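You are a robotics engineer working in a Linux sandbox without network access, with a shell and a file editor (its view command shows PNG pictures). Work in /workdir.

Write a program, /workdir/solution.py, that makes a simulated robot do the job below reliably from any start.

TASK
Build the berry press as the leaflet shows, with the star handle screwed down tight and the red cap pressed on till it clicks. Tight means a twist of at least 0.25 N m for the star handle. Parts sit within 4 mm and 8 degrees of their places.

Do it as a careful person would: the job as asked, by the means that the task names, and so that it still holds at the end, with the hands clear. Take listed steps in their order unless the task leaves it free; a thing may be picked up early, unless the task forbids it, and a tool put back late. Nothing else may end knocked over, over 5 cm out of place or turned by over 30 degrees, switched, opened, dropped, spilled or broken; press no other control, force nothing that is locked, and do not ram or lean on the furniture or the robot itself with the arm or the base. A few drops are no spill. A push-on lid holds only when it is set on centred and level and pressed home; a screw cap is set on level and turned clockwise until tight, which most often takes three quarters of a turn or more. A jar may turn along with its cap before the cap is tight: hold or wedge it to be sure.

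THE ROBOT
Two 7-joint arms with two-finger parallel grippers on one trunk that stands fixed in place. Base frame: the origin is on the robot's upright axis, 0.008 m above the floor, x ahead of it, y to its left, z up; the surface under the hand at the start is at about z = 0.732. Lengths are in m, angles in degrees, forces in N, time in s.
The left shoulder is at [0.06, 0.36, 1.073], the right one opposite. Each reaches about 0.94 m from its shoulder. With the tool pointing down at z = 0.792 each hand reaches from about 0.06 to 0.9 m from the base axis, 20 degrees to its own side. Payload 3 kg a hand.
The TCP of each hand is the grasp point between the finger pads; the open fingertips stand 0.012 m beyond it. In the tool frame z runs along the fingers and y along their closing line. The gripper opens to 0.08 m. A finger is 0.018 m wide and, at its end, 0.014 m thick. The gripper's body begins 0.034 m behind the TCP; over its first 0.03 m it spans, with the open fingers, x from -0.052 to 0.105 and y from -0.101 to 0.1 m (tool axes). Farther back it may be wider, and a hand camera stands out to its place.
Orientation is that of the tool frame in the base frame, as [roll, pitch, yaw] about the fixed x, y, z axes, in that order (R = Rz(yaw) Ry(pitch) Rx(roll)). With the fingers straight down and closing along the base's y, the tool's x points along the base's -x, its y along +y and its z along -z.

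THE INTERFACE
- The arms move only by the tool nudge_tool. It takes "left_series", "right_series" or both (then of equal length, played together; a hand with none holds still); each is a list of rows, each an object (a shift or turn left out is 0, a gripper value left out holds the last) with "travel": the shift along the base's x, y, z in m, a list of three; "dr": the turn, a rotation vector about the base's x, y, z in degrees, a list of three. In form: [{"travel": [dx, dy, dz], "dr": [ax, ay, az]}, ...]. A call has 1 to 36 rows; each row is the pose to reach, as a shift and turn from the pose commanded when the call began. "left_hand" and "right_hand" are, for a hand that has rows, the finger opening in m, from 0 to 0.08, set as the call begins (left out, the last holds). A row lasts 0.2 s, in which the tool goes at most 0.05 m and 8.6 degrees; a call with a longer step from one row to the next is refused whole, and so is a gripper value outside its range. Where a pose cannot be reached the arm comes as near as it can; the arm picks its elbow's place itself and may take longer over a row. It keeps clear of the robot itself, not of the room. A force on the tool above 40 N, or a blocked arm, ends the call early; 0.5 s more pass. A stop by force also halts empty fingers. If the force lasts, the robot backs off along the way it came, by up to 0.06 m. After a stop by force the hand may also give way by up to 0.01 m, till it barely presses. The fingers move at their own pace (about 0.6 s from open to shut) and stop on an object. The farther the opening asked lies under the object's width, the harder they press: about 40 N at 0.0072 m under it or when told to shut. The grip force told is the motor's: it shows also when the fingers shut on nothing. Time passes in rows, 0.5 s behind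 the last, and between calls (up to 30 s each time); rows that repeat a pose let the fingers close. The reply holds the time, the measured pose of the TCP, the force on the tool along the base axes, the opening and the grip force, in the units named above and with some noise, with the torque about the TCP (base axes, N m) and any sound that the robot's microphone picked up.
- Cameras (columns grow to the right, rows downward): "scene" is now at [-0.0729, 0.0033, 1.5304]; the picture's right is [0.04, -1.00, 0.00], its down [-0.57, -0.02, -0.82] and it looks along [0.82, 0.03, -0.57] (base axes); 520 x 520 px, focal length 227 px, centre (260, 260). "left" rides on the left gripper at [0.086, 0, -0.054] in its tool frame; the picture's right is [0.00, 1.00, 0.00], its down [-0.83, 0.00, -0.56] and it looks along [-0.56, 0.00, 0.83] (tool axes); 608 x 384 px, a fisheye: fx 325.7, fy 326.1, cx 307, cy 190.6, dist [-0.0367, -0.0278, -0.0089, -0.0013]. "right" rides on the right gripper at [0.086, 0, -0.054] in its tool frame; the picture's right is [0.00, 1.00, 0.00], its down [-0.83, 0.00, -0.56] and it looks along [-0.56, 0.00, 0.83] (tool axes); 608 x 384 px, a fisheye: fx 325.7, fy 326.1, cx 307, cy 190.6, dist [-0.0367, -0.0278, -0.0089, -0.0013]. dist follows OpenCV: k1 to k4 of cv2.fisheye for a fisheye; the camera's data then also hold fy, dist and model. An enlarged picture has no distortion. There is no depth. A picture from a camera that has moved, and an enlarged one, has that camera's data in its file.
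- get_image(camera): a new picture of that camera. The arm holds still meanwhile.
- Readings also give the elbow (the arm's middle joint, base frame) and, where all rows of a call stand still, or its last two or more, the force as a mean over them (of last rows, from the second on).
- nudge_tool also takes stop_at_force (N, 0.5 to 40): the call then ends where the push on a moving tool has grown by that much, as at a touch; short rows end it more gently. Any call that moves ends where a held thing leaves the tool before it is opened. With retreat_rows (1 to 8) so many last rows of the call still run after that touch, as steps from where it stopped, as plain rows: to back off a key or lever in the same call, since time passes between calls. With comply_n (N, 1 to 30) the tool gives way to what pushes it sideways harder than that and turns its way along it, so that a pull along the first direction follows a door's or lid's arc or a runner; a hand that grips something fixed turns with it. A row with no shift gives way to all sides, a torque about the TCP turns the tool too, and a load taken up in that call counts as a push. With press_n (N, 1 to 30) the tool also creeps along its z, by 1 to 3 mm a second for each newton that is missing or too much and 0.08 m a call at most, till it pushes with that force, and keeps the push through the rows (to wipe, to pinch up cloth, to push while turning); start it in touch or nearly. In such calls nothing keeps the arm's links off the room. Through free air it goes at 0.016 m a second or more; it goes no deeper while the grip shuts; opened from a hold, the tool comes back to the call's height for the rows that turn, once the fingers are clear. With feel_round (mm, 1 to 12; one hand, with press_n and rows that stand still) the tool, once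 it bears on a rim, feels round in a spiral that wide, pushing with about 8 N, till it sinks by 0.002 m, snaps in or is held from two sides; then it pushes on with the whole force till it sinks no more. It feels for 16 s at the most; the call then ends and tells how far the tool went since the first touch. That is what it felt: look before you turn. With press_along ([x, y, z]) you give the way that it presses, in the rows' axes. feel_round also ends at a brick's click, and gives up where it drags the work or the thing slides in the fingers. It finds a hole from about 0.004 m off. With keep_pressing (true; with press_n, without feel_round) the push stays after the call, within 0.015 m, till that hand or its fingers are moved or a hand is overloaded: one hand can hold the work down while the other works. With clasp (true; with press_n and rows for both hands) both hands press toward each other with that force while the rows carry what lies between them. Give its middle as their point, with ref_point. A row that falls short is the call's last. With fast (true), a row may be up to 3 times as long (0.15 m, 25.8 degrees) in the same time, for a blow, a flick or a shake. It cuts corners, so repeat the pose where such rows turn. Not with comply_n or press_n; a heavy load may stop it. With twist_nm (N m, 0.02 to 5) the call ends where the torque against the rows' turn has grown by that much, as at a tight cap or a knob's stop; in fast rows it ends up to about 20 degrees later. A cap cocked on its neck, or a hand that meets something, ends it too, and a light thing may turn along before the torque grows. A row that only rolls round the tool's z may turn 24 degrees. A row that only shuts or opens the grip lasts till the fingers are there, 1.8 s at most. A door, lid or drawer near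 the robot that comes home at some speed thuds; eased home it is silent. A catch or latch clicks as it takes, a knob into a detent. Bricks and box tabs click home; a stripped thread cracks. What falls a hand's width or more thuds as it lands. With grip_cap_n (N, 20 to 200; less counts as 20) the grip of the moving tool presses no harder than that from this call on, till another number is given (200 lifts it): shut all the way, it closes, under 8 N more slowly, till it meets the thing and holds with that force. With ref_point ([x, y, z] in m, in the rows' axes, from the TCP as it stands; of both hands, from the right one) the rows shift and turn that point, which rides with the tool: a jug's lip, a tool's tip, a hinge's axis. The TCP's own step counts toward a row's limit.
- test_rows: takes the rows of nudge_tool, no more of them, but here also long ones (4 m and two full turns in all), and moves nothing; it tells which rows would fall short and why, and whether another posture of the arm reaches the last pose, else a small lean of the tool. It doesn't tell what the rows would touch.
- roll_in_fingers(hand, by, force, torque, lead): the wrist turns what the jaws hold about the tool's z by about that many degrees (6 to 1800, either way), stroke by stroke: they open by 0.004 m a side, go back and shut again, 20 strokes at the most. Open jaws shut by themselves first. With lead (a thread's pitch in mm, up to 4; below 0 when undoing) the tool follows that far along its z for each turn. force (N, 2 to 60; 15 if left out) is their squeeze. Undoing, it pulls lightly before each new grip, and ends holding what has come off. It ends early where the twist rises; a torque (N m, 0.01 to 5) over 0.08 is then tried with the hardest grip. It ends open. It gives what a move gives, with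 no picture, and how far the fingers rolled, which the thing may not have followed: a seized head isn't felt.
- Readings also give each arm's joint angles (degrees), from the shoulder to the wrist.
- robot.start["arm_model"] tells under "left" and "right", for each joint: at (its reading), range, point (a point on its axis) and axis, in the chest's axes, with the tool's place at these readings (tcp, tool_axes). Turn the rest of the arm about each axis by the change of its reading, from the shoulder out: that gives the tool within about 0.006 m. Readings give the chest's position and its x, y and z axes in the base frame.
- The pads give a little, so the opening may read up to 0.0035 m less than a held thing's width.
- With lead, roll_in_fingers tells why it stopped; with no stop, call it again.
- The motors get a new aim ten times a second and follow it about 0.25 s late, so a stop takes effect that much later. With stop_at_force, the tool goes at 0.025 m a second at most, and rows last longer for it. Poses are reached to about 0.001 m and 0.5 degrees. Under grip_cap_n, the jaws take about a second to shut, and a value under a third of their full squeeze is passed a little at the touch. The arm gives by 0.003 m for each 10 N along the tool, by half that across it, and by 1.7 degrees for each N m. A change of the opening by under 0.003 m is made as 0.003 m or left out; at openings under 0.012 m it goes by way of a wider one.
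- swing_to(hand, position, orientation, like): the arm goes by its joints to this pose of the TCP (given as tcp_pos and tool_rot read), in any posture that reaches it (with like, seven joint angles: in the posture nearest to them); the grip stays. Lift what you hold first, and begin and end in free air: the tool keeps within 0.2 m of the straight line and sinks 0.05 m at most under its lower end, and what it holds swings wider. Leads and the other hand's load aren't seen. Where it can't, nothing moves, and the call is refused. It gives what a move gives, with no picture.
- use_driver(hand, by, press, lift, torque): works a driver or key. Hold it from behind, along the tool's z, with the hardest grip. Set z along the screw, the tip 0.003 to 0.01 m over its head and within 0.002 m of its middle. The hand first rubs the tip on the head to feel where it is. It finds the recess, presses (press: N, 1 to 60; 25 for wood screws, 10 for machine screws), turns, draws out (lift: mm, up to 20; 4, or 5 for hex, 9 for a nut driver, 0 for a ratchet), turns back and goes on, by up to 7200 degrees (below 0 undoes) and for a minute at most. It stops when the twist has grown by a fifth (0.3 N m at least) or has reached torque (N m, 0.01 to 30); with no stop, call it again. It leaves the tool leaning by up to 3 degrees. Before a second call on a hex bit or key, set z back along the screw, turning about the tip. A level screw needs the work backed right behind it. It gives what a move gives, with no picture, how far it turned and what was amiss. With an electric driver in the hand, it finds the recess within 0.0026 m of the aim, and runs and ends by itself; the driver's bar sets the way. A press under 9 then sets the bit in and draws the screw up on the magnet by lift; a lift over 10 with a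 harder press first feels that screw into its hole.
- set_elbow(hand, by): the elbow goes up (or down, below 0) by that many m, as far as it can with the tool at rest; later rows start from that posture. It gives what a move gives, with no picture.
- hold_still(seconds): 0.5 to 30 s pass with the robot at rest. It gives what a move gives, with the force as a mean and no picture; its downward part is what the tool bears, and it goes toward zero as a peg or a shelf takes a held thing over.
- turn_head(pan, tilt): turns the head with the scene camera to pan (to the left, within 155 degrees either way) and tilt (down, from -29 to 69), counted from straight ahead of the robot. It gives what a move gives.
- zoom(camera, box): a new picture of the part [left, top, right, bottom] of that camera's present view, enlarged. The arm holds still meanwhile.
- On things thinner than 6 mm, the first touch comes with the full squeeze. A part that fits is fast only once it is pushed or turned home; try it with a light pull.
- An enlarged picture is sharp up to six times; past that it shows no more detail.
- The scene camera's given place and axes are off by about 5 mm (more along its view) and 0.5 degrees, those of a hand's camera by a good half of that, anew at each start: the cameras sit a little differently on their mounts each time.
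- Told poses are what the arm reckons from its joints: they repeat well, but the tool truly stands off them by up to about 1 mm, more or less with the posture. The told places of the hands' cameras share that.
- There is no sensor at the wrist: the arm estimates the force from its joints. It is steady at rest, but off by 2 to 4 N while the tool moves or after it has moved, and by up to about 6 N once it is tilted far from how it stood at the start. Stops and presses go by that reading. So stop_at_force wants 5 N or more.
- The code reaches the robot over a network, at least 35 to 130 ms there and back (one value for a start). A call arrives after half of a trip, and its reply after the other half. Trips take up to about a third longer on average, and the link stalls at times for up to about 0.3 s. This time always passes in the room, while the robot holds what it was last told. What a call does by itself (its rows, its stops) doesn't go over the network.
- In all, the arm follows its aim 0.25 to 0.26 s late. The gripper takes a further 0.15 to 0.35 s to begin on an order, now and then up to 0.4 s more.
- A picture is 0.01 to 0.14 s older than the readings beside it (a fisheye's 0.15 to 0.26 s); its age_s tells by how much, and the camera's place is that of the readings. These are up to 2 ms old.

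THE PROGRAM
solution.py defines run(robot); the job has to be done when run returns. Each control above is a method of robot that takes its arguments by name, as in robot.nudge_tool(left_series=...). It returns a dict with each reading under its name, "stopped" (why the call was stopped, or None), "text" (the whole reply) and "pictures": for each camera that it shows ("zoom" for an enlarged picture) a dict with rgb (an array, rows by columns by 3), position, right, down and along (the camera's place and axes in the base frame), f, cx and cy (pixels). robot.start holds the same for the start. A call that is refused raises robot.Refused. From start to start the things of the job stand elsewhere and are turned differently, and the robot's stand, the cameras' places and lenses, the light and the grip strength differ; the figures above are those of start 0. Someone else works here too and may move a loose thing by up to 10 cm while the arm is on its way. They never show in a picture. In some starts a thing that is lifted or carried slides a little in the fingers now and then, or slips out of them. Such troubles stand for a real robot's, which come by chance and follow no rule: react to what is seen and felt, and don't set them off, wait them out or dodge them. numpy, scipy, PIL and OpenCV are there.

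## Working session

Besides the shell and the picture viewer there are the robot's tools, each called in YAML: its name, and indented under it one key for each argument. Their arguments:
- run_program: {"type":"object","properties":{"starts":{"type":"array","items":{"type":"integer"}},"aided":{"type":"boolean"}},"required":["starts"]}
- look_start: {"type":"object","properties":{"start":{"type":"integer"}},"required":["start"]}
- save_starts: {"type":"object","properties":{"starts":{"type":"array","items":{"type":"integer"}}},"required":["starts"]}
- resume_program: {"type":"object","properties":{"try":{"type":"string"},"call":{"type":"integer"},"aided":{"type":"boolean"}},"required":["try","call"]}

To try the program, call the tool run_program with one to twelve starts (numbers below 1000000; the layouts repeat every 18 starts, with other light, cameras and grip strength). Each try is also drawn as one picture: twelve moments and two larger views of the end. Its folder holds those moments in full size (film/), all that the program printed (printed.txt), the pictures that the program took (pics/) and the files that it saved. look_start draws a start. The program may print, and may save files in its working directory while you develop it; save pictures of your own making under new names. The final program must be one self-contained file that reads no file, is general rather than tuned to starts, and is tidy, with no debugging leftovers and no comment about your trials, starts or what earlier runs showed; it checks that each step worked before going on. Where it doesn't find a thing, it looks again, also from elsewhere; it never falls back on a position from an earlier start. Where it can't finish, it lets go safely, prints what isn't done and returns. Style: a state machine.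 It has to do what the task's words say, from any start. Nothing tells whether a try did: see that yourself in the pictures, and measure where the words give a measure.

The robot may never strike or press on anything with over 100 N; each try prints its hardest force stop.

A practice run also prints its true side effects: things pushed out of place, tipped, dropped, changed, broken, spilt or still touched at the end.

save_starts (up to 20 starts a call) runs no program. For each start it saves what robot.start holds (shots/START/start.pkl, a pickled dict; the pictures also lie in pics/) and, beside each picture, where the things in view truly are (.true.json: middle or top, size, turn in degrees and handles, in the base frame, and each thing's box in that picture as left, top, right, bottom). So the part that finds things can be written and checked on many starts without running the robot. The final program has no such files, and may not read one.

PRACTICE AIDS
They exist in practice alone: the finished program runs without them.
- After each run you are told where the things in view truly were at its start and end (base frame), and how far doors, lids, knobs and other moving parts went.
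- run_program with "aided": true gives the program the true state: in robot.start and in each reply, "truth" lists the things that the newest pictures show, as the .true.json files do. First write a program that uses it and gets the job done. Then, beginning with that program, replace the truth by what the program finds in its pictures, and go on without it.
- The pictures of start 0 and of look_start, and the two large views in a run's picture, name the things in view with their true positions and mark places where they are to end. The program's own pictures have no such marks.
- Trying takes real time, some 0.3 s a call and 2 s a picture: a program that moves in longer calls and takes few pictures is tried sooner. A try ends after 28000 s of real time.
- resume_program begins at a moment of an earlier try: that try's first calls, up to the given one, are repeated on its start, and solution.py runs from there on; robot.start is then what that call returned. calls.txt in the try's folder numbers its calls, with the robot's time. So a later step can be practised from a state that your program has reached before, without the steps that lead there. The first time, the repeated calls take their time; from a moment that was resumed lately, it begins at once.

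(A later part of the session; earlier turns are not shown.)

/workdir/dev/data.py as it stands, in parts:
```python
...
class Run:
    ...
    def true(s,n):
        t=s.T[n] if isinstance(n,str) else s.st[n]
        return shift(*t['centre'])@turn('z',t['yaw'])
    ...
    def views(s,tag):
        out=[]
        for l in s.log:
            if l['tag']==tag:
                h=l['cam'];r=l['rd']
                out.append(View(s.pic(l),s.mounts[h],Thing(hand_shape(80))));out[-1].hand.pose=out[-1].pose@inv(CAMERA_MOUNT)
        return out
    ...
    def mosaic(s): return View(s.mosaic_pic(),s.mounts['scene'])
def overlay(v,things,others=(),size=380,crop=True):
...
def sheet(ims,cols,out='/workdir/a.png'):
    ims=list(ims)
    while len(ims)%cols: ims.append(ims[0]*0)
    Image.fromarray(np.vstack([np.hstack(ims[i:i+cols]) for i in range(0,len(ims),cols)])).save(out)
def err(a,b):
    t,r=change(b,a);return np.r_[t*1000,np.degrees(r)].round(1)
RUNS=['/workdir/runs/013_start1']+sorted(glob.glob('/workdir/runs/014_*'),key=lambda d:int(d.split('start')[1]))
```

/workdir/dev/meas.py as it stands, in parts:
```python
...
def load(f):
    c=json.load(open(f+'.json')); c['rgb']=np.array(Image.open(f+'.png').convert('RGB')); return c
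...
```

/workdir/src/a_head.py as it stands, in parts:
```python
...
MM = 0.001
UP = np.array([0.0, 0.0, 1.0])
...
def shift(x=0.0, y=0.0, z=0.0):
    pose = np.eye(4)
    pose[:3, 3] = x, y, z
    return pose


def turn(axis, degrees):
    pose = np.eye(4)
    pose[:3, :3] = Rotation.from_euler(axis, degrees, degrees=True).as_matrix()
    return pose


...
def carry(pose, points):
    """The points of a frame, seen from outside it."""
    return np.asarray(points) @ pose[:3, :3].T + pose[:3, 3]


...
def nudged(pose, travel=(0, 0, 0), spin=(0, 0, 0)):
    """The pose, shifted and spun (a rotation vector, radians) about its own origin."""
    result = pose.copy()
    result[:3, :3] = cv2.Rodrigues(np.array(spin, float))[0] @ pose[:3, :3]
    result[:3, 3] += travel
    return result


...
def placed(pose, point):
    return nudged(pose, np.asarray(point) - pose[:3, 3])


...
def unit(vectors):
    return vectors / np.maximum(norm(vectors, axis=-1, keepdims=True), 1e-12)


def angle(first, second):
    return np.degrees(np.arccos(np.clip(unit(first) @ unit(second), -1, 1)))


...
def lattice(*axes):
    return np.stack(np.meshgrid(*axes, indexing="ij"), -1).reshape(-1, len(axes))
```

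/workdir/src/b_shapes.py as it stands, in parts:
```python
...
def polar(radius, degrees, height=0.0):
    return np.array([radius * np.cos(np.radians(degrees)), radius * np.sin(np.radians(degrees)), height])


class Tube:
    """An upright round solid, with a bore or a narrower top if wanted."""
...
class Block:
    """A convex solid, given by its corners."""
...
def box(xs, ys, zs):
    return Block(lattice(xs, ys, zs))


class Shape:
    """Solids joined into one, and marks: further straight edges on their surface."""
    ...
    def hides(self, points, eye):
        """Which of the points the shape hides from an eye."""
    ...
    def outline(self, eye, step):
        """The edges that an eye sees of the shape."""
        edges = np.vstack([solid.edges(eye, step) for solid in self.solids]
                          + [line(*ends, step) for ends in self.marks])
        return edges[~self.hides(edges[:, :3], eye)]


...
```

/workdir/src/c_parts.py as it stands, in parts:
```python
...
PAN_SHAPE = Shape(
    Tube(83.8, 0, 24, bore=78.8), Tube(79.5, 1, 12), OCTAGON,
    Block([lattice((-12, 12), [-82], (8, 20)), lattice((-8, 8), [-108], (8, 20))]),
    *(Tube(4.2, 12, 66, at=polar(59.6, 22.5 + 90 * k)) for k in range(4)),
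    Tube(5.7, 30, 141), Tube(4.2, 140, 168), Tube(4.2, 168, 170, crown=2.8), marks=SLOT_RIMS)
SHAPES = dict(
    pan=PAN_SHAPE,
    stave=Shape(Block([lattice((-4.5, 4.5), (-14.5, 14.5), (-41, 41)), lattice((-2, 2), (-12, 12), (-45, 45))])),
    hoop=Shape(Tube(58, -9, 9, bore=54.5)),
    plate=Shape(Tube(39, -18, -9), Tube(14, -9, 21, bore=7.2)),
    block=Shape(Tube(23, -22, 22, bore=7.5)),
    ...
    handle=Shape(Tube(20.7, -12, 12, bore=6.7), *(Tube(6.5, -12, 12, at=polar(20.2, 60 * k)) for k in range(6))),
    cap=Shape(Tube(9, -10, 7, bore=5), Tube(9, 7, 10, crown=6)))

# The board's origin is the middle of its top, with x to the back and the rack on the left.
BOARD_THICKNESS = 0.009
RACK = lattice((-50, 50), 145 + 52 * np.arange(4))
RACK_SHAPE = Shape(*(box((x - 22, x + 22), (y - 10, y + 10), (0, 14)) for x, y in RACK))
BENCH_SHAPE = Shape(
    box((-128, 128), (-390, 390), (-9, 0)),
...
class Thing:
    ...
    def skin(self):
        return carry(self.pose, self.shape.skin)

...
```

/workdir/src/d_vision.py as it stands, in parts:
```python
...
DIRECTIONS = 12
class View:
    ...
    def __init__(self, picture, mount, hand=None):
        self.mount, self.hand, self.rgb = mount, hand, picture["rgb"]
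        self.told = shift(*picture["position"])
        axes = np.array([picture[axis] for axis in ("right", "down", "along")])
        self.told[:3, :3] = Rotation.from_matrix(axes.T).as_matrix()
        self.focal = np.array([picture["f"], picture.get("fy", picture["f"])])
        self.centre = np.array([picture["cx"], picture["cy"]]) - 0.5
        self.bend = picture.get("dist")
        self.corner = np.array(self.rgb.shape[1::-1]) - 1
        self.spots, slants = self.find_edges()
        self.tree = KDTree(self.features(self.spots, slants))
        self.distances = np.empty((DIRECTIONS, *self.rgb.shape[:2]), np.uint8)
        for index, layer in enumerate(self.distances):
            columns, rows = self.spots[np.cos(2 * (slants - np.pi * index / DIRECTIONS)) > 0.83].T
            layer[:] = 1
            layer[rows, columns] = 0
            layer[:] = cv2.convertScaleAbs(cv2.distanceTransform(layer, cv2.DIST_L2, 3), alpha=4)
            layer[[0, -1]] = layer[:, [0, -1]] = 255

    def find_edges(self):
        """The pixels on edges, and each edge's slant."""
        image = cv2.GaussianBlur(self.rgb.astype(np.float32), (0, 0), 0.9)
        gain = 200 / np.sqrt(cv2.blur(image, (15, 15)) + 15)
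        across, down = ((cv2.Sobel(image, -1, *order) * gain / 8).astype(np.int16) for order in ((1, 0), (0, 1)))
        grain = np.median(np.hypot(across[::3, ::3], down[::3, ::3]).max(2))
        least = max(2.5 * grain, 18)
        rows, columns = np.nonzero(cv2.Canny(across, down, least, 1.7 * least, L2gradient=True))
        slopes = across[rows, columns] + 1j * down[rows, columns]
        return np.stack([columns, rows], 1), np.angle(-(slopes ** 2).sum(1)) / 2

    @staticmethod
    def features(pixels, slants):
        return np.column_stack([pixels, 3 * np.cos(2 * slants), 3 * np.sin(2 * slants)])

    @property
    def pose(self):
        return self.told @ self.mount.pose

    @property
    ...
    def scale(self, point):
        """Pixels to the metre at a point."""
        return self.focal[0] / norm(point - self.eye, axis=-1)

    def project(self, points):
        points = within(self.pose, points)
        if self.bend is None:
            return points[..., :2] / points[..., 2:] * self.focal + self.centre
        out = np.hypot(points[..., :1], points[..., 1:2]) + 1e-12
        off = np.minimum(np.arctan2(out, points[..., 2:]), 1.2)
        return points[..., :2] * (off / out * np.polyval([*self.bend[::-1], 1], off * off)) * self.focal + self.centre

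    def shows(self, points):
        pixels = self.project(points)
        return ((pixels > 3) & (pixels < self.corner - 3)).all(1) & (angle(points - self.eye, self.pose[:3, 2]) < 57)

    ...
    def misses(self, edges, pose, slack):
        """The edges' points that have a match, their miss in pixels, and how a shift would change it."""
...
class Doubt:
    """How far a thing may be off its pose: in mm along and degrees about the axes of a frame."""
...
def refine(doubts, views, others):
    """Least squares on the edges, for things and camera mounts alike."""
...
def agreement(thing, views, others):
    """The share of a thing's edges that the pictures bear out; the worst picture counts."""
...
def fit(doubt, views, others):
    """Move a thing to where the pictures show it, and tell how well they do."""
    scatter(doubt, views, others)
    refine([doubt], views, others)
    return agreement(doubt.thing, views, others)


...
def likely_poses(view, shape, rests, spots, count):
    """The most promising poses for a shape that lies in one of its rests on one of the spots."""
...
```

View /workdir/a.png

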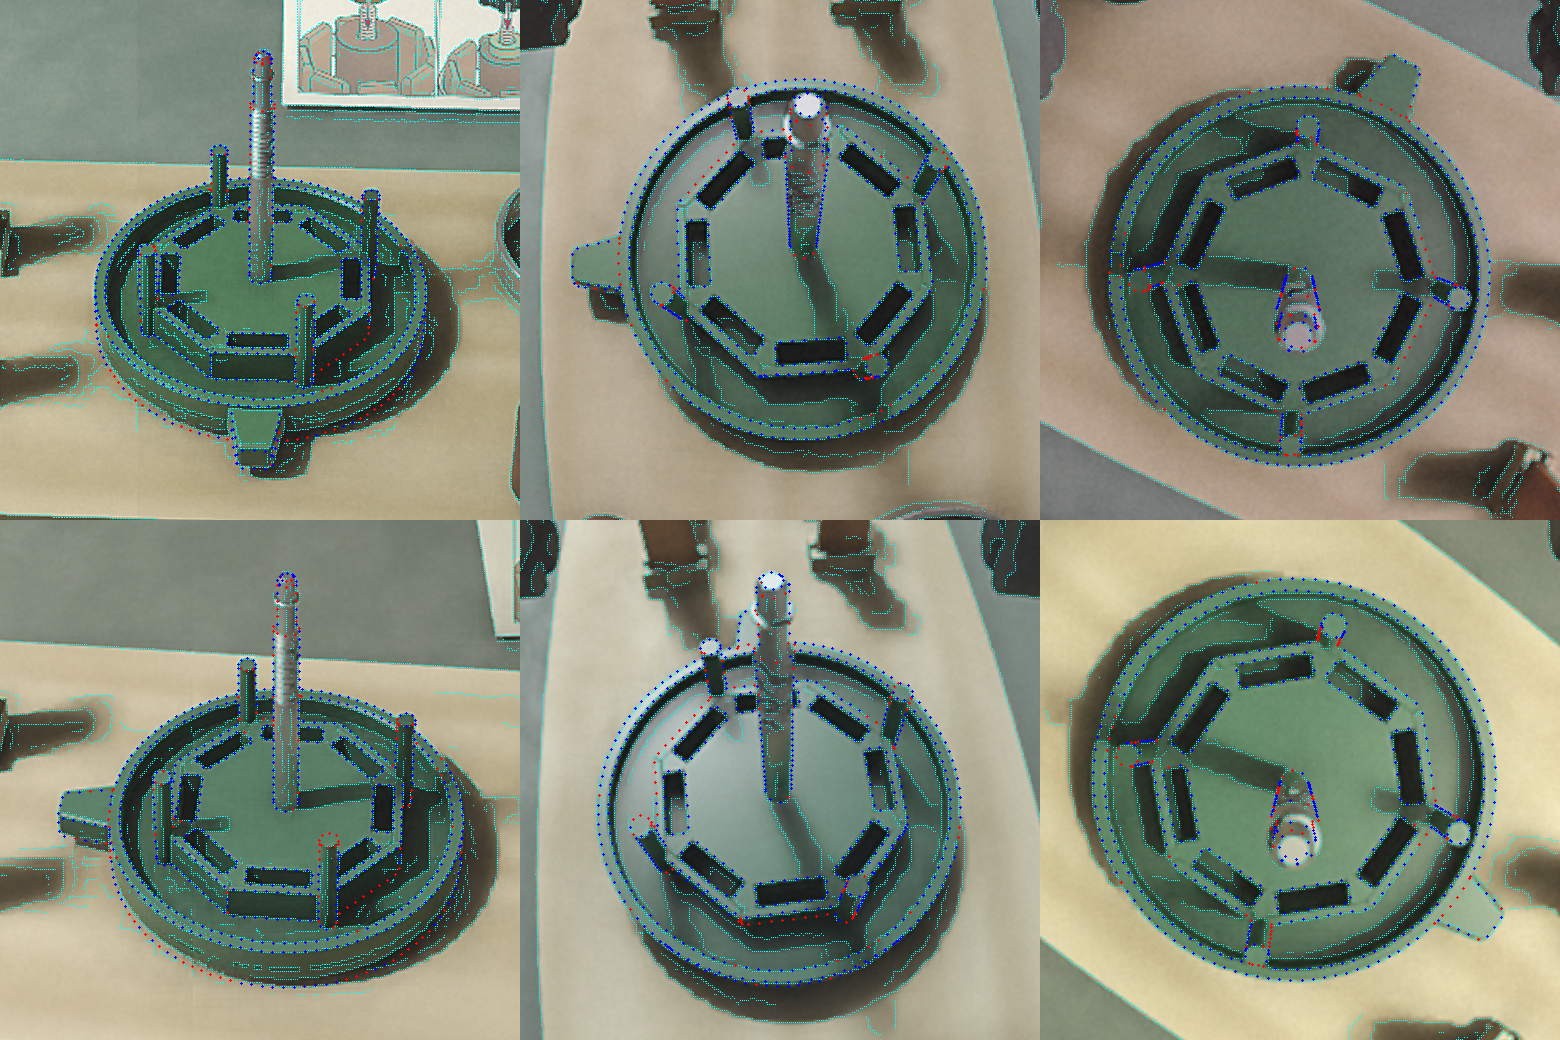

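```bash
cd /workdir/dev && python - <<'E'
s=open('/workdir/src/d_vision.py').read()
a=s.index('    def find_edges');b=s.index('    @staticmethod')
s=s[:a]+'''    def find_edges(self):
        """The pixels on sharp edges (shadows have soft ones), and each edge's slant."""
        image = cv2.GaussianBlur(self.rgb.astype(np.float32), (0, 0), 0.9)
        gain = 25 / np.sqrt(cv2.blur(image, (15, 15)) + 15)
        across, down = ((cv2.Sobel(image, -1, *order) * gain).astype(np.int16) for order in ((1, 0), (0, 1)))
        steepness = np.hypot(across, down).max(2)
        least = max(2.5 * np.median(steepness), 18)
        sharp = steepness > 1.8 * cv2.erode(steepness, np.ones((5, 5)))
        rows, columns = np.nonzero(sharp * cv2.Canny(across, down, least, 1.7 * least, L2gradient=True))
        slopes = across[rows, columns] + 1j * down[rows, columns]
        return np.stack([columns, rows], 1), np.angle(-(slopes ** 2).sum(1)) / 2

'''+s[b:]
open('/workdir/src/d_vision.py','w').write(s)
s=open('/workdir/src/c_parts.py').read()
s=s.replace("Tube(83.8, 0, 24, bore=78.8), Tube(79.5, 1, 12)","Tube(83.8, 11, 24, bore=78.8), Tube(79.5, 0, 12, crown=83.5)").replace("[-82], (8, 20)), lattice((-8, 8), [-108], (8, 20)","[-82], (10, 24)), lattice((-7, 7), [-108], (10, 20)")
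s=s.replace("Tube(9, -10, 7, bore=5), Tube(9, 7, 10, crown=6)","Tube(9, -10, 6, bore=5), Tube(9, 6, 10, crown=5)")
open('/workdir/src/c_parts.py','w').write(s)
E
cat > t2.py <<'E'
from data import *
cal=pickle.load(open('cal.pkl','rb'));ims={};out={}
for d in RUNS:
    r=Run(d)
    for k,m in cal[d][1].items(): r.mounts[k].pose=m
    st=[Thing(SHAPES['stave'],r.true(i)) for i in range(8)]
    W={n:Thing(SHAPES[n],r.true(n)) for n in SHAPES if n not in('pan','stave')};W['stave']=st[0]
    O=[Thing(PAN_SHAPE,cal[d][0]),Thing(RACK_SHAPE,r.board),*st[1:],*W.values()]
    print(d[-7:],end=' ');t0=time.time()
    for n,t in W.items():
        V=r.views(n);T=t.pose;t.pose=nudged(T,[.003,-.003,.003])
        q=fit(Doubt(t,5,10 if n not in('stave','hoop') else 3),V,O)
        print(f"{n[:3]} {q:.2f} {norm(err(t.pose,T)[:3]):.1f} {angle(t.pose[:3,2],UP):.0f}/{r.T[n]['tilt']} |",end=' ')
        ims.setdefault(n,[]).extend(overlay(v,[t],O) for v in V);out[d,n]=(t.pose,q)
    print(round(time.time()-t0))
pickle.dump(out,open('fits.pkl','wb'))
sheet([i for n in ims for i in ims[n][2:4]]+ims['stave'][:2],4)
E
python t2.py
```

```text
_start1 hoo 0.88 1.1 0/0 | pla 0.77 1.8 1/0 | blo 0.87 1.3 1/0 | was 0.88 1.3 3/0 | han 0.52 1.4 2/2 | cap 0.87 1.5 1/0 | sta 0.78 2.0 1/0 | 3
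_start2 hoo 0.90 1.1 0/0 | pla 0.90 1.0 1/0 | blo 0.89 0.9 22/23 | was 0.92 1.5 3/0 | han 0.62 1.1 2/0 | cap 0.81 1.5 1/0 | sta 0.81 2.1 0/0 | 2
_start4 hoo 0.85 1.3 0/0 | pla 0.78 1.8 10/11 | blo 0.88 2.5 1/0 | was 0.82 1.3 3/0 | han 0.49 0.4 3/0 | cap 0.88 1.7 1/0 | sta 0.78 3.4 0/0 | 3
_start5 hoo 0.87 1.0 0/0 | pla 0.83 1.8 11/11 | blo 0.86 0.8 1/0 | was 0.79 0.8 1/0 | han 0.51 1.1 2/0 | cap 0.85 2.7 1/0 | sta 0.82 3.1 3/0 | 4
_start6 hoo 0.87 1.0 0/0 | pla 0.86 1.0 11/12 | blo 0.90 1.1 17/16 | was 0.88 1.1 3/0 | han 0.56 1.3 2/0 | cap 0.88 1.6 0/0 | sta 0.78 1.5 1/0 | 2
_start7 hoo 0.92 1.2 0/0 | pla 0.84 2.4 0/0 | blo 0.88 1.6 1/0 | was 0.86 2.9 2/0 | han 0.53 2.0 8/0 | cap 0.90 1.1 1/0 | sta 0.71 2.0 0/0 | 2
_start8 hoo 0.90 1.0 0/0 | pla 0.85 1.3 11/12 | blo 0.94 0.2 1/0 | was 0.86 0.8 5/0 | han 0.61 1.1 1/0 | cap 0.88 0.7 1/0 | sta 0.76 1.6 1/0 | 2
_start9 hoo 0.92 0.7 1/0 | pla 0.84 1.6 1/0 | blo 0.80 0.7 1/0 | was 0.83 0.8 23/21 | han 0.44 1.0 3/0 | cap 0.88 0.7 1/0 | sta 0.74 1.3 1/0 | 3
start10 hoo 0.84 1.0 1/0 | pla 0.84 1.2 1/0 | blo 0.85 0.6 1/0 | was 0.80 0.8 2/0 | han 0.57 0.9 3/2 | cap 0.40 2.3 4/90 | sta 0.69 2.1 1/0 | 2
start12 hoo 0.95 0.5 0/0 | pla 0.86 1.1 10/11 | blo 0.95 1.2 20/20 | was 0.48 2.8 7/35 | han 0.57 0.5 2/0 | cap 0.69 0.6 0/0 | sta 0.75 1.7 0/0 | 3
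start13 hoo 0.83 1.6 2/0 | pla 0.69 2.1 1/0 | blo 0.80 1.6 1/0 | was 0.92 1.9 34/34 | han 0.51 1.9 2/0 | cap 0.90 2.2 0/0 | sta 0.78 3.6 1/0 | 2
start14 hoo 0.88 1.3 1/0 | pla 0.89 1.1 1/0 | blo 0.92 0.8 19/20 | was 0.86 1.9 4/0 | han 0.50 0.7 2/0 | cap 0.86 1.0 1/0 | sta 0.82 1.3 1/0 | 2
start47 hoo 0.91 3.1 1/0 | pla 0.81 3.2 15/14 | blo 0.82 2.9 1/0 | was 0.90 2.8 28/28 | han 0.45 2.3 1/2 | cap 0.84 4.3 3/0 | sta 0.68 3.9 0/0 | 2
```

View /workdir/a.png

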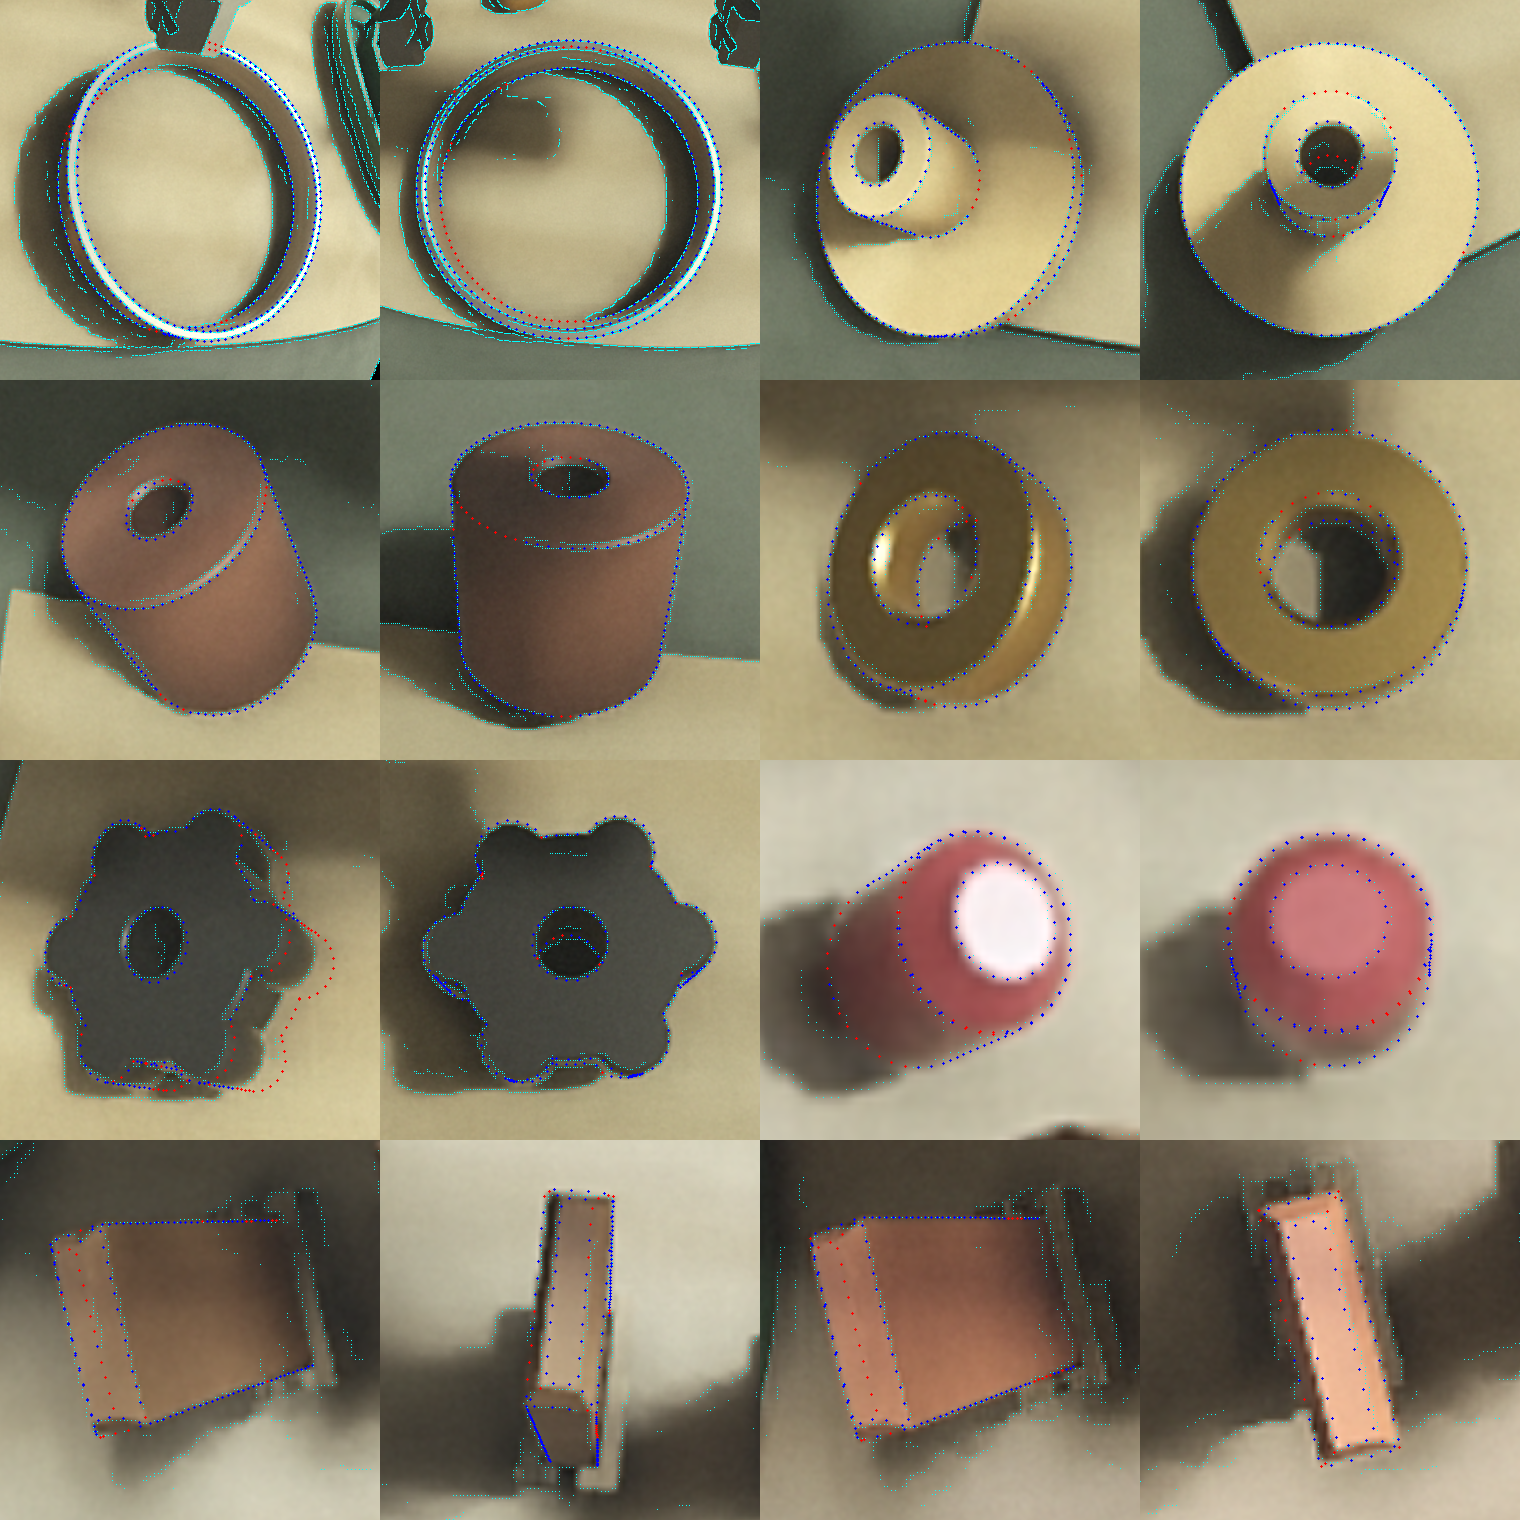

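```bash
cd /workdir/dev && python - <<'E'
s=open('/workdir/src/b_shapes.py').read()
s=s.replace('''        return edges[~self.hides(edges[:, :3], eye)]
''','''        lengths = norm(np.cross(edges[:, 3:], unit(eye - edges[:, :3])), axis=1)
        edges = edges[np.diff(np.cumsum(lengths).round(), prepend=0) > 0]
        return edges[~self.hides(edges[:, :3], eye)]
''').replace("The edges that an eye sees of the shape.","The edges that an eye sees of the shape, evenly spaced as it sees them.")
open('/workdir/src/b_shapes.py','w').write(s)
E
cat > t3.py <<'E'
from data import *
cal=pickle.load(open('cal.pkl','rb'));F=pickle.load(open('fits.pkl','rb'))
M=dict(
stave=(lambda a,b,c,d,e:Shape(Block([lattice((-d,d),(-e,e),(-c,c)),lattice((-a,a),(-b,b),(-45,45))])),[2.4,12.4,40,4.5,14.5]),
cap=(lambda r,z,c,b:Shape(Tube(r,b,z,bore=5),Tube(r,z,10,crown=c)),[9,6,5,-10]),
handle=(lambda r,b,lr,lc,z0,z1,zb:Shape(Tube(r,zb,12,bore=b),*(Tube(lr,z0,z1,at=polar(lc,60*k)) for k in range(6))),[20.7,6.7,6.7,20.2,-10,11,-11]),
washer=(lambda r,b,z:Shape(Tube(r,-z,z,bore=b)),[15,7.2,4.8]),
block=(lambda r,b,z:Shape(Tube(r,-z,z,bore=b)),[23,7.2,21.7]),
plate=(lambda R,z0,z1,r,b:Shape(Tube(R,z0,z1,bore=b),Tube(r,z1-1,21,bore=b)),[39,-18,-9,14,7.2]),
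hoop=(lambda r,b,z:Shape(Tube(r,-z,z,bore=b)),[58,54.5,9]))
for n in sys.argv[1:]:
    D=[]
    for d in RUNS[:8]:
        r=Run(d)
        for k,m in cal[d][1].items(): r.mounts[k].pose=m
        V=r.views(n)+r.views(n+'z')
        P=F[d,n][0]
        if r.T[n]['tilt']==0: P=placed(r.true(0 if n=='stave' else n),P[:3,3])
        D.append((V,P,[Thing(RACK_SHAPE,r.board)]))
    f,p=M[n];p=np.array(p,float)
    def sc(p):
        S=f(*p);out=[]
        for V,P,O in D:
            t=Thing(S,P);refine([Doubt(t,3,.3)],V,O)
            for v in V:
                e=v.edges(t,O);x,m,_=v.misses(e,t.pose,.001);out.append(np.exp(-(m/(.5+.0003*v.scale(x)))**2).sum()/len(e))
        return np.mean(out)
    b=b0=sc(p)
    for st in(1,.4,.2):
        for i in range(len(p)):
            for s in(st,-st):
                for _ in range(4):
                    q=p.copy();q[i]+=s;v=sc(q)
                    if v<=b+.002:break
                    b,p=v,q
    print(n,p,round(b0,3),round(b,3),flush=True)
E
export OMP_NUM_THREADS=1 OPENBLAS_NUM_THREADS=1; python t3.py stave cap washer hoop & python t3.py handle block plate; wait
```

```text
stave [ 2.6 12.4 41.2  4.5 14.5] 0.727 0.758
handle [ 20.7   6.3   6.5  19.2  -9.   12.  -10.6] 0.477 0.619
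cap [ 9.   6.   4.8 -9.6] 0.824 0.834
block [22.8  6.6 21.5] 0.726 0.769
washer [14.6  7.6  5.4] 0.689 0.737
hoop [57.2 54.5  9.4] 0.689 0.775
plate [ 39.  -18.   -8.6  14.    6.4] 0.695 0.736
```

```bash
cd /workdir/dev && python - <<'E'
s=open('/workdir/src/c_parts.py').read()
a=s.index('SHAPES = dict(');b=s.index("# The board's origin")
s=s[:a]+'''STAVE_CORNERS = np.vstack([lattice((-4.5, 4.5), (-14.5, 14.5), (-41.2, 41.2)),
                           lattice((-2.6, 2.6), (-12.5, 12.5), (-45, 45))])
SHAPES = dict(
    pan=PAN_SHAPE,
    stave=Shape(Block(STAVE_CORNERS)),
    hoop=Shape(Tube(57.4, -9, 9, bore=54.5)),
    plate=Shape(Tube(39, -18, -8.8, bore=6.5), Tube(14, -8.8, 21, bore=6.5)),
    block=Shape(Tube(22.8, -21.7, 21.7, bore=6.7)),
    washer=Shape(Tube(14.7, -5, 5, bore=7.4)),
    handle=Shape(Tube(20.7, -11, 12, bore=6.4), *(Tube(7.2, -8, 12, crown=6.4, at=polar(19.4, 60 * k)) for k in range(6))),
    cap=Shape(Tube(9, -10, 6, bore=5), Tube(9, 6, 10, crown=4.8)))

'''+s[b:]
s=s.replace("BENCH_SHAPE = Shape(",'''FULL_BOARD_SHAPE = Shape(
    box((-128, 128), (-390, 390), (-9, 0)),
    *(Block(np.maximum(carry(shift(x, y, 45) @ turn("z", 90), STAVE_CORNERS), (-99, 0, 14))) for x, y in RACK))
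BENCH_SHAPE = Shape(''')
s=s.replace('''    *(Block(np.maximum(carry(shift(x, y, 45) @ turn("z", 90), STAVE_CORNERS), (-99, 0, 14))) for x, y in RACK))''','''    *(Block(carry(shift(x, y, 45) @ turn("z", 90), STAVE_CORNERS)) for x, y in RACK))''')
open('/workdir/src/c_parts.py','w').write(s)
s=open('/workdir/src/d_vision.py').read()
a=s.index('        self.spots, slants = self.find_edges()');b=s.index('    def find_edges')
s=s[:a]+'''        self.index(*self.find_edges())

'''+s[b:]
s=s.replace('''    @staticmethod
''','''    def index(self, spots, slants):
        """Keep edges for lookup: in a tree, and as a map of distances for each direction."""
        self.spots, self.slants, self.tree = spots, slants, KDTree(self.features(spots, slants))
        self.distances = np.ones((DIRECTIONS, *self.rgb.shape[:2]), np.uint8)
        for number, layer in enumerate(self.distances):
            columns, rows = spots[np.cos(2 * (slants - np.pi * number / DIRECTIONS)) > 0.83].T
            layer[rows, columns] = 0
            layer[:] = cv2.convertScaleAbs(np.minimum(cv2.distanceTransform(layer, cv2.DIST_L2, 3), 99), alpha=4)
            layer[[0, -1]] = layer[:, [0, -1]] = 255

    def ignore(self, things):
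        """Drop the edges that known things account for."""
        known = np.zeros(self.rgb.shape[:2], np.uint8)
        for thing in things:
            for solid in thing.shape.solids:
                points = carry(thing.pose, solid.skin(4 * MM))
                pixels = self.project(points[self.shows(points)]).round().astype(np.int32)
                if len(pixels):
                    cv2.fillConvexPoly(known, cv2.convexHull(pixels), 1)
        kept = cv2.dilate(known, np.ones((5, 5)))[self.spots[:, 1], self.spots[:, 0]] == 0
        self.index(self.spots[kept], self.slants[kept])

    def colour(self, thing):
        """The usual colour within a thing's outline."""
        pixels = self.project(0.7 * thing.skin + 0.3 * thing.place)
        columns, rows = np.clip(pixels + 0.5, 0, self.corner).astype(int).T
        return np.median(self.rgb[rows, columns], 0)

    @staticmethod
''')
open('/workdir/src/d_vision.py','w').write(s)
E
cat > t4.py <<'E'
from data import *
cal=pickle.load(open('cal.pkl','rb'));ims=[]
for d in RUNS[int(sys.argv[1])::2]:
    r=Run(d);t0=time.time();v=r.mosaic()
    def best(shape,rests,spots,n,tr,sp,O):
        out=[]
        for P in likely_poses(v,shape,rests,spots,n):
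            t=Thing(shape,P);out.append((fit(Doubt(t,tr,sp),[v],O),t))
        return out
    S=lattice(np.arange(.45,.95,.005),np.arange(-.3,.3,.005),[.748])
    o=best(PAN_SHAPE,[turn('z',a) for a in(0,15,30)],S,1,(4,4,8),(.01,.01,8),[])
    pan=o[0][1];qs=[agreement(Thing(PAN_SHAPE,pan.pose@turn('z',45*k)),[v],[]) for k in range(8)]
    pan.pose=pan.pose@turn('z',45*np.argmax(qs))
    s=f'{d[-7:]} pan {np.sort(qs)[::-1][:2]} {err(pan.pose,r.pan)[[0,1,2,5]]}'
    r.mounts['scene'].pose=cal[d][1]['scene'];pan.pose=cal[d][0]
    S=lattice(np.arange(-.15,.15,.006),np.arange(-.15,.15,.006),[0])+pan.place
    o=best(FULL_BOARD_SHAPE,[turn('z',a) for a in range(-20,21,2)],S,2,(4,4,1),(.01,.01,1),[pan])
    s+=f' board {np.array([q for q,t in o])} {err(o[0][1].pose,r.board)[[0,1,2,5]]} {time.time()-t0:.0f}s\n   '
    B=o[0][1].pose;O=[pan,Thing(RACK_SHAPE,B)]+[Thing(SHAPES['stave'],B@shift(x*MM,y*MM,.045)@turn('z',90)) for x,y in RACK]
    S=lattice(np.arange(-.3,.2,.004),np.arange(-.52,.52,.004),[0.]);S=S[(S[:,0]<.145)|(S[:,1]>.02)];S[(abs(S[:,:2])>[.128,.39]).any(1),2]=-.009;S=carry(B,S)
    for n in('hoop','plate','block','handle','washer','cap'):
        v.ignore(O);sh=SHAPES[n]
        rests=[shift(0,0,-sh.low[2])@turn('z',a) for a in((0,20,40) if n=='handle' else (0,))]
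        o=best(sh,rests,S,4,(4,4,2),(12,12,10) if n!='hoop' else 2,O)
        s+=n[:3]+' '+' '.join(f"{q*100:.0f}{'*%.0f'%norm(err(t.pose,r.true(n))[:3]) if norm(t.place-r.true(n)[:3,3])<.015 else ''}" for q,t in o)
        q,t=max(o,key=lambda a:a[0]);s+=f' {v.colour(t).astype(int)}| '
        if q>.45:O.append(t)
    print(s,round(time.time()-t0),flush=True)
E
export OMP_NUM_THREADS=1 OPENBLAS_NUM_THREADS=1; python t4.py 0 & python t4.py 1; wait
```

```text
_start2 pan [0.81 0.8 ] [ -4.3  -5.1 -11.1  -0. ] board [0.82 0.64] [-0.3 -0.6 -0.8  0. ] 6s
   hoo 91*2 66*11 92*6 90*2 [170 158 128]| pla 88*5 86 28 88*2 [208 191 146]| blo 35 95*9 35 23 [122  94  81]| han 56*3 57*3 28 39*11 [63 62 59]| was 78*2 47 25 79*5 [107  90  55]| cap 20 10 20 29 [101  92  70]|  12
_start1 pan [0.82 0.81] [-8.1  1.3 -6.1  1. ] board [0.82 0.83] [-0.2  0.8 -0.4  0.3] 8s
   hoo 87*2 89*5 91*2 90*1 [157 144 112]| pla 90*8 31 89*2 90 [181 168 133]| blo 95*2 37 35 95*3 [94 72 57]| han 62*6 60*4 60*11 60*8 [67 68 65]| was 91*4 29 27 84*4 [92 77 46]| cap 83*1 44 26 17 [172  80  90]|  14
_start5 pan [0.81 0.78] [-1.1  5.4 -4.1  0.1] board [0.84 0.68] [-0.4  0.1 -0.2 -0.2] 5s
   hoo 82*1 83*3 82*5 84*2 [162 150 121]| pla 90*11 88 22 35 [191 174 145]| blo 81*1 30 30 33 [114  86  70]| han 57*2 58*5 25 52*7 [68 68 68]| was 87*1 29 82*4 33 [92 82 51]| cap 75 21 32 23 [205 127 105]|  11
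_start4 pan [0.78 0.78] [  -7.3    2.    -2.3 -179.9] board [0.85 0.68] [-0.1  0.6  1.1  0.2] 5s
   hoo 87*1 40 87*5 86*1 [187 156 114]| pla 84*14 28 17 81 [187 161 105]| blo 95*2 32 94*4 26 [99 64 45]| han 59*1 59*4 24 31 [64 60 52]| was 75*2 72*5 17 27 [89 66 34]| cap 26 27 13 15 [159 131  96]|  12
_start7 pan [0.85 0.81] [ 3.7  5.5 -6.5  0.9] board [0.82 0.81] [ 0.2 -0.   0.9  0.6] 7s
   hoo 93*2 95*4 94*6 95*2 [163 156 122]| pla 86*8 90*3 21 89*4 [180 178 132]| blo 97*2 35 33 35 [94 77 47]| han 62*5 59*3 22 54 [56 59 53]| was 82*4 35 31 28 [90 77 47]| cap 79*3 23 29 9 [174  93  86]|  12
_start6 pan [0.79 0.78] [-9.7  7.8 -5.4  0.3] board [0.83 0.64] [-1.2  0.8 -0.1 -0.1] 7s
   hoo 83*2 85*6 84*4 85*3 [146 131 114]| pla 81*13 83*8 82 24 [166 148 120]| blo 95*6 39 31 27 [99 73 64]| han 61*1 27 60*3 61*5 [64 65 67]| was 77*1 29 31 76*5 [99 81 58]| cap 78*3 76*6 24 22 [160  66  52]|  16
_start9 pan [0.86 0.85] [11.9  2.  -1.   0.6] board [0.86 0.86] [-1.2  0.1  0.8 -0.2] 6s
   hoo 91*2 91*6 66*12 93*2 [190 165 128]| pla 92*4 48*5 90*2 24 [207 180 135]| blo 98*2 25 97*6 30 [108  76  54]| han 64*1 42*14 64*1 23 [71 67 65]| was 91*4 36 45 16 [102  78  38]| cap 81*1 40 14 22 [196  88  73]|  15
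_start8 pan [0.8  0.79] [ 4.   2.5 -1.   0.2] board [0.85 0.34] [-0.6 -0.2 -0.2  0.2] 6s
   hoo 90*1 88*5 88*2 41 [134 123 105]| pla 82*15 82*9 21 33 [139 123 103]| blo 93*1 37 35 33 [93 72 62]| han 58*2 24*13 58*4 42*12 [48 48 49]| was 76*1 32 36 36 [97 77 45]| cap 77*1 42 80 15 [178  80  74]|  15
start12 pan [0.83 0.83] [-4.6 -0.7 -0.5 -0.2] board [0.86 0.34] [-1.  -0.2  0.8 -0.2] 7s
   hoo 93*3 49 93*5 92*2 [170 151 122]| pla 86*10 87*6 15 21 [168 147 118]| blo 35 98*5 27 23 [122  98  79]| han 63*2 31 62*3 33 [54 54 53]| was 88*7 74*10 17 22 [106  84  36]| cap 73*1 43 20 37 [123  72  64]|  14
start10 pan [0.84 0.83] [-2.8  3.1  4.2 90. ] board [0.86 0.68] [-0.2  0.2  0.6 -0.1] 4s
   hoo 86*3 87*6 89*4 49 [174 153 116]| pla 85*4 23 23 87*3 [184 156 123]| blo 95*2 34 96*5 26 [99 70 59]| han 59*3 21 57*5 45*9 [64 63 61]| was 84*3 23 82*3 15 [74 58 38]| cap 60*4 30*8 34 28 [117  55  47]|  11
start14 pan [0.86 0.84] [4.8 0.1 0.5 0.1] board [0.87 0.67] [-0.7  0.9  0.8 -0.1] 5s
   hoo 89*2 88*6 91*4 88*0 [144 126 110]| pla 91*2 27 55*6 35 [178 153 129]| blo 37 96*5 38 25 [107  79  77]| han 66*2 26 64*6 65*4 [53 50 53]| was 82*2 45 48 53*7 [98 72 49]| cap 77*1 38 27 23 [146  69  60]|  10
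start13 pan [0.82 0.79] [ 2.8 -0.4 -0.6 -0.2] board [0.84 0.65] [-0.4 -0.2  2.4  0.1] 5s
   hoo 90*3 91*6 90*8 38 [128 120  97]| pla 90*3 88*3 89*3 13 [159 150 125]| blo 86*2 24 27 28 [78 62 44]| han 59*2 62*5 25 29 [50 51 52]| was 85*8 34 87*8 34 [60 53 40]| cap 79*12 28 21 16 [131  68  65]|  11
start47 pan [0.84 0.82] [  5.4   4.1   6.6 -90. ] board [0.85 0.4 ] [-1.6  0.5  3.4 -0.4] 4s
   hoo 92*4 45 91*7 91*3 [149 125 108]| pla 92 91*3 90 31 [141 115  97]| blo 97*3 39 28*10 97*3 [85 62 51]| han 66*1 23 66*7 57*7 [52 49 52]| was 86*5 27 29 45 [104  79  55]| cap 45 14 18 30 [194 167 147]|  9
```

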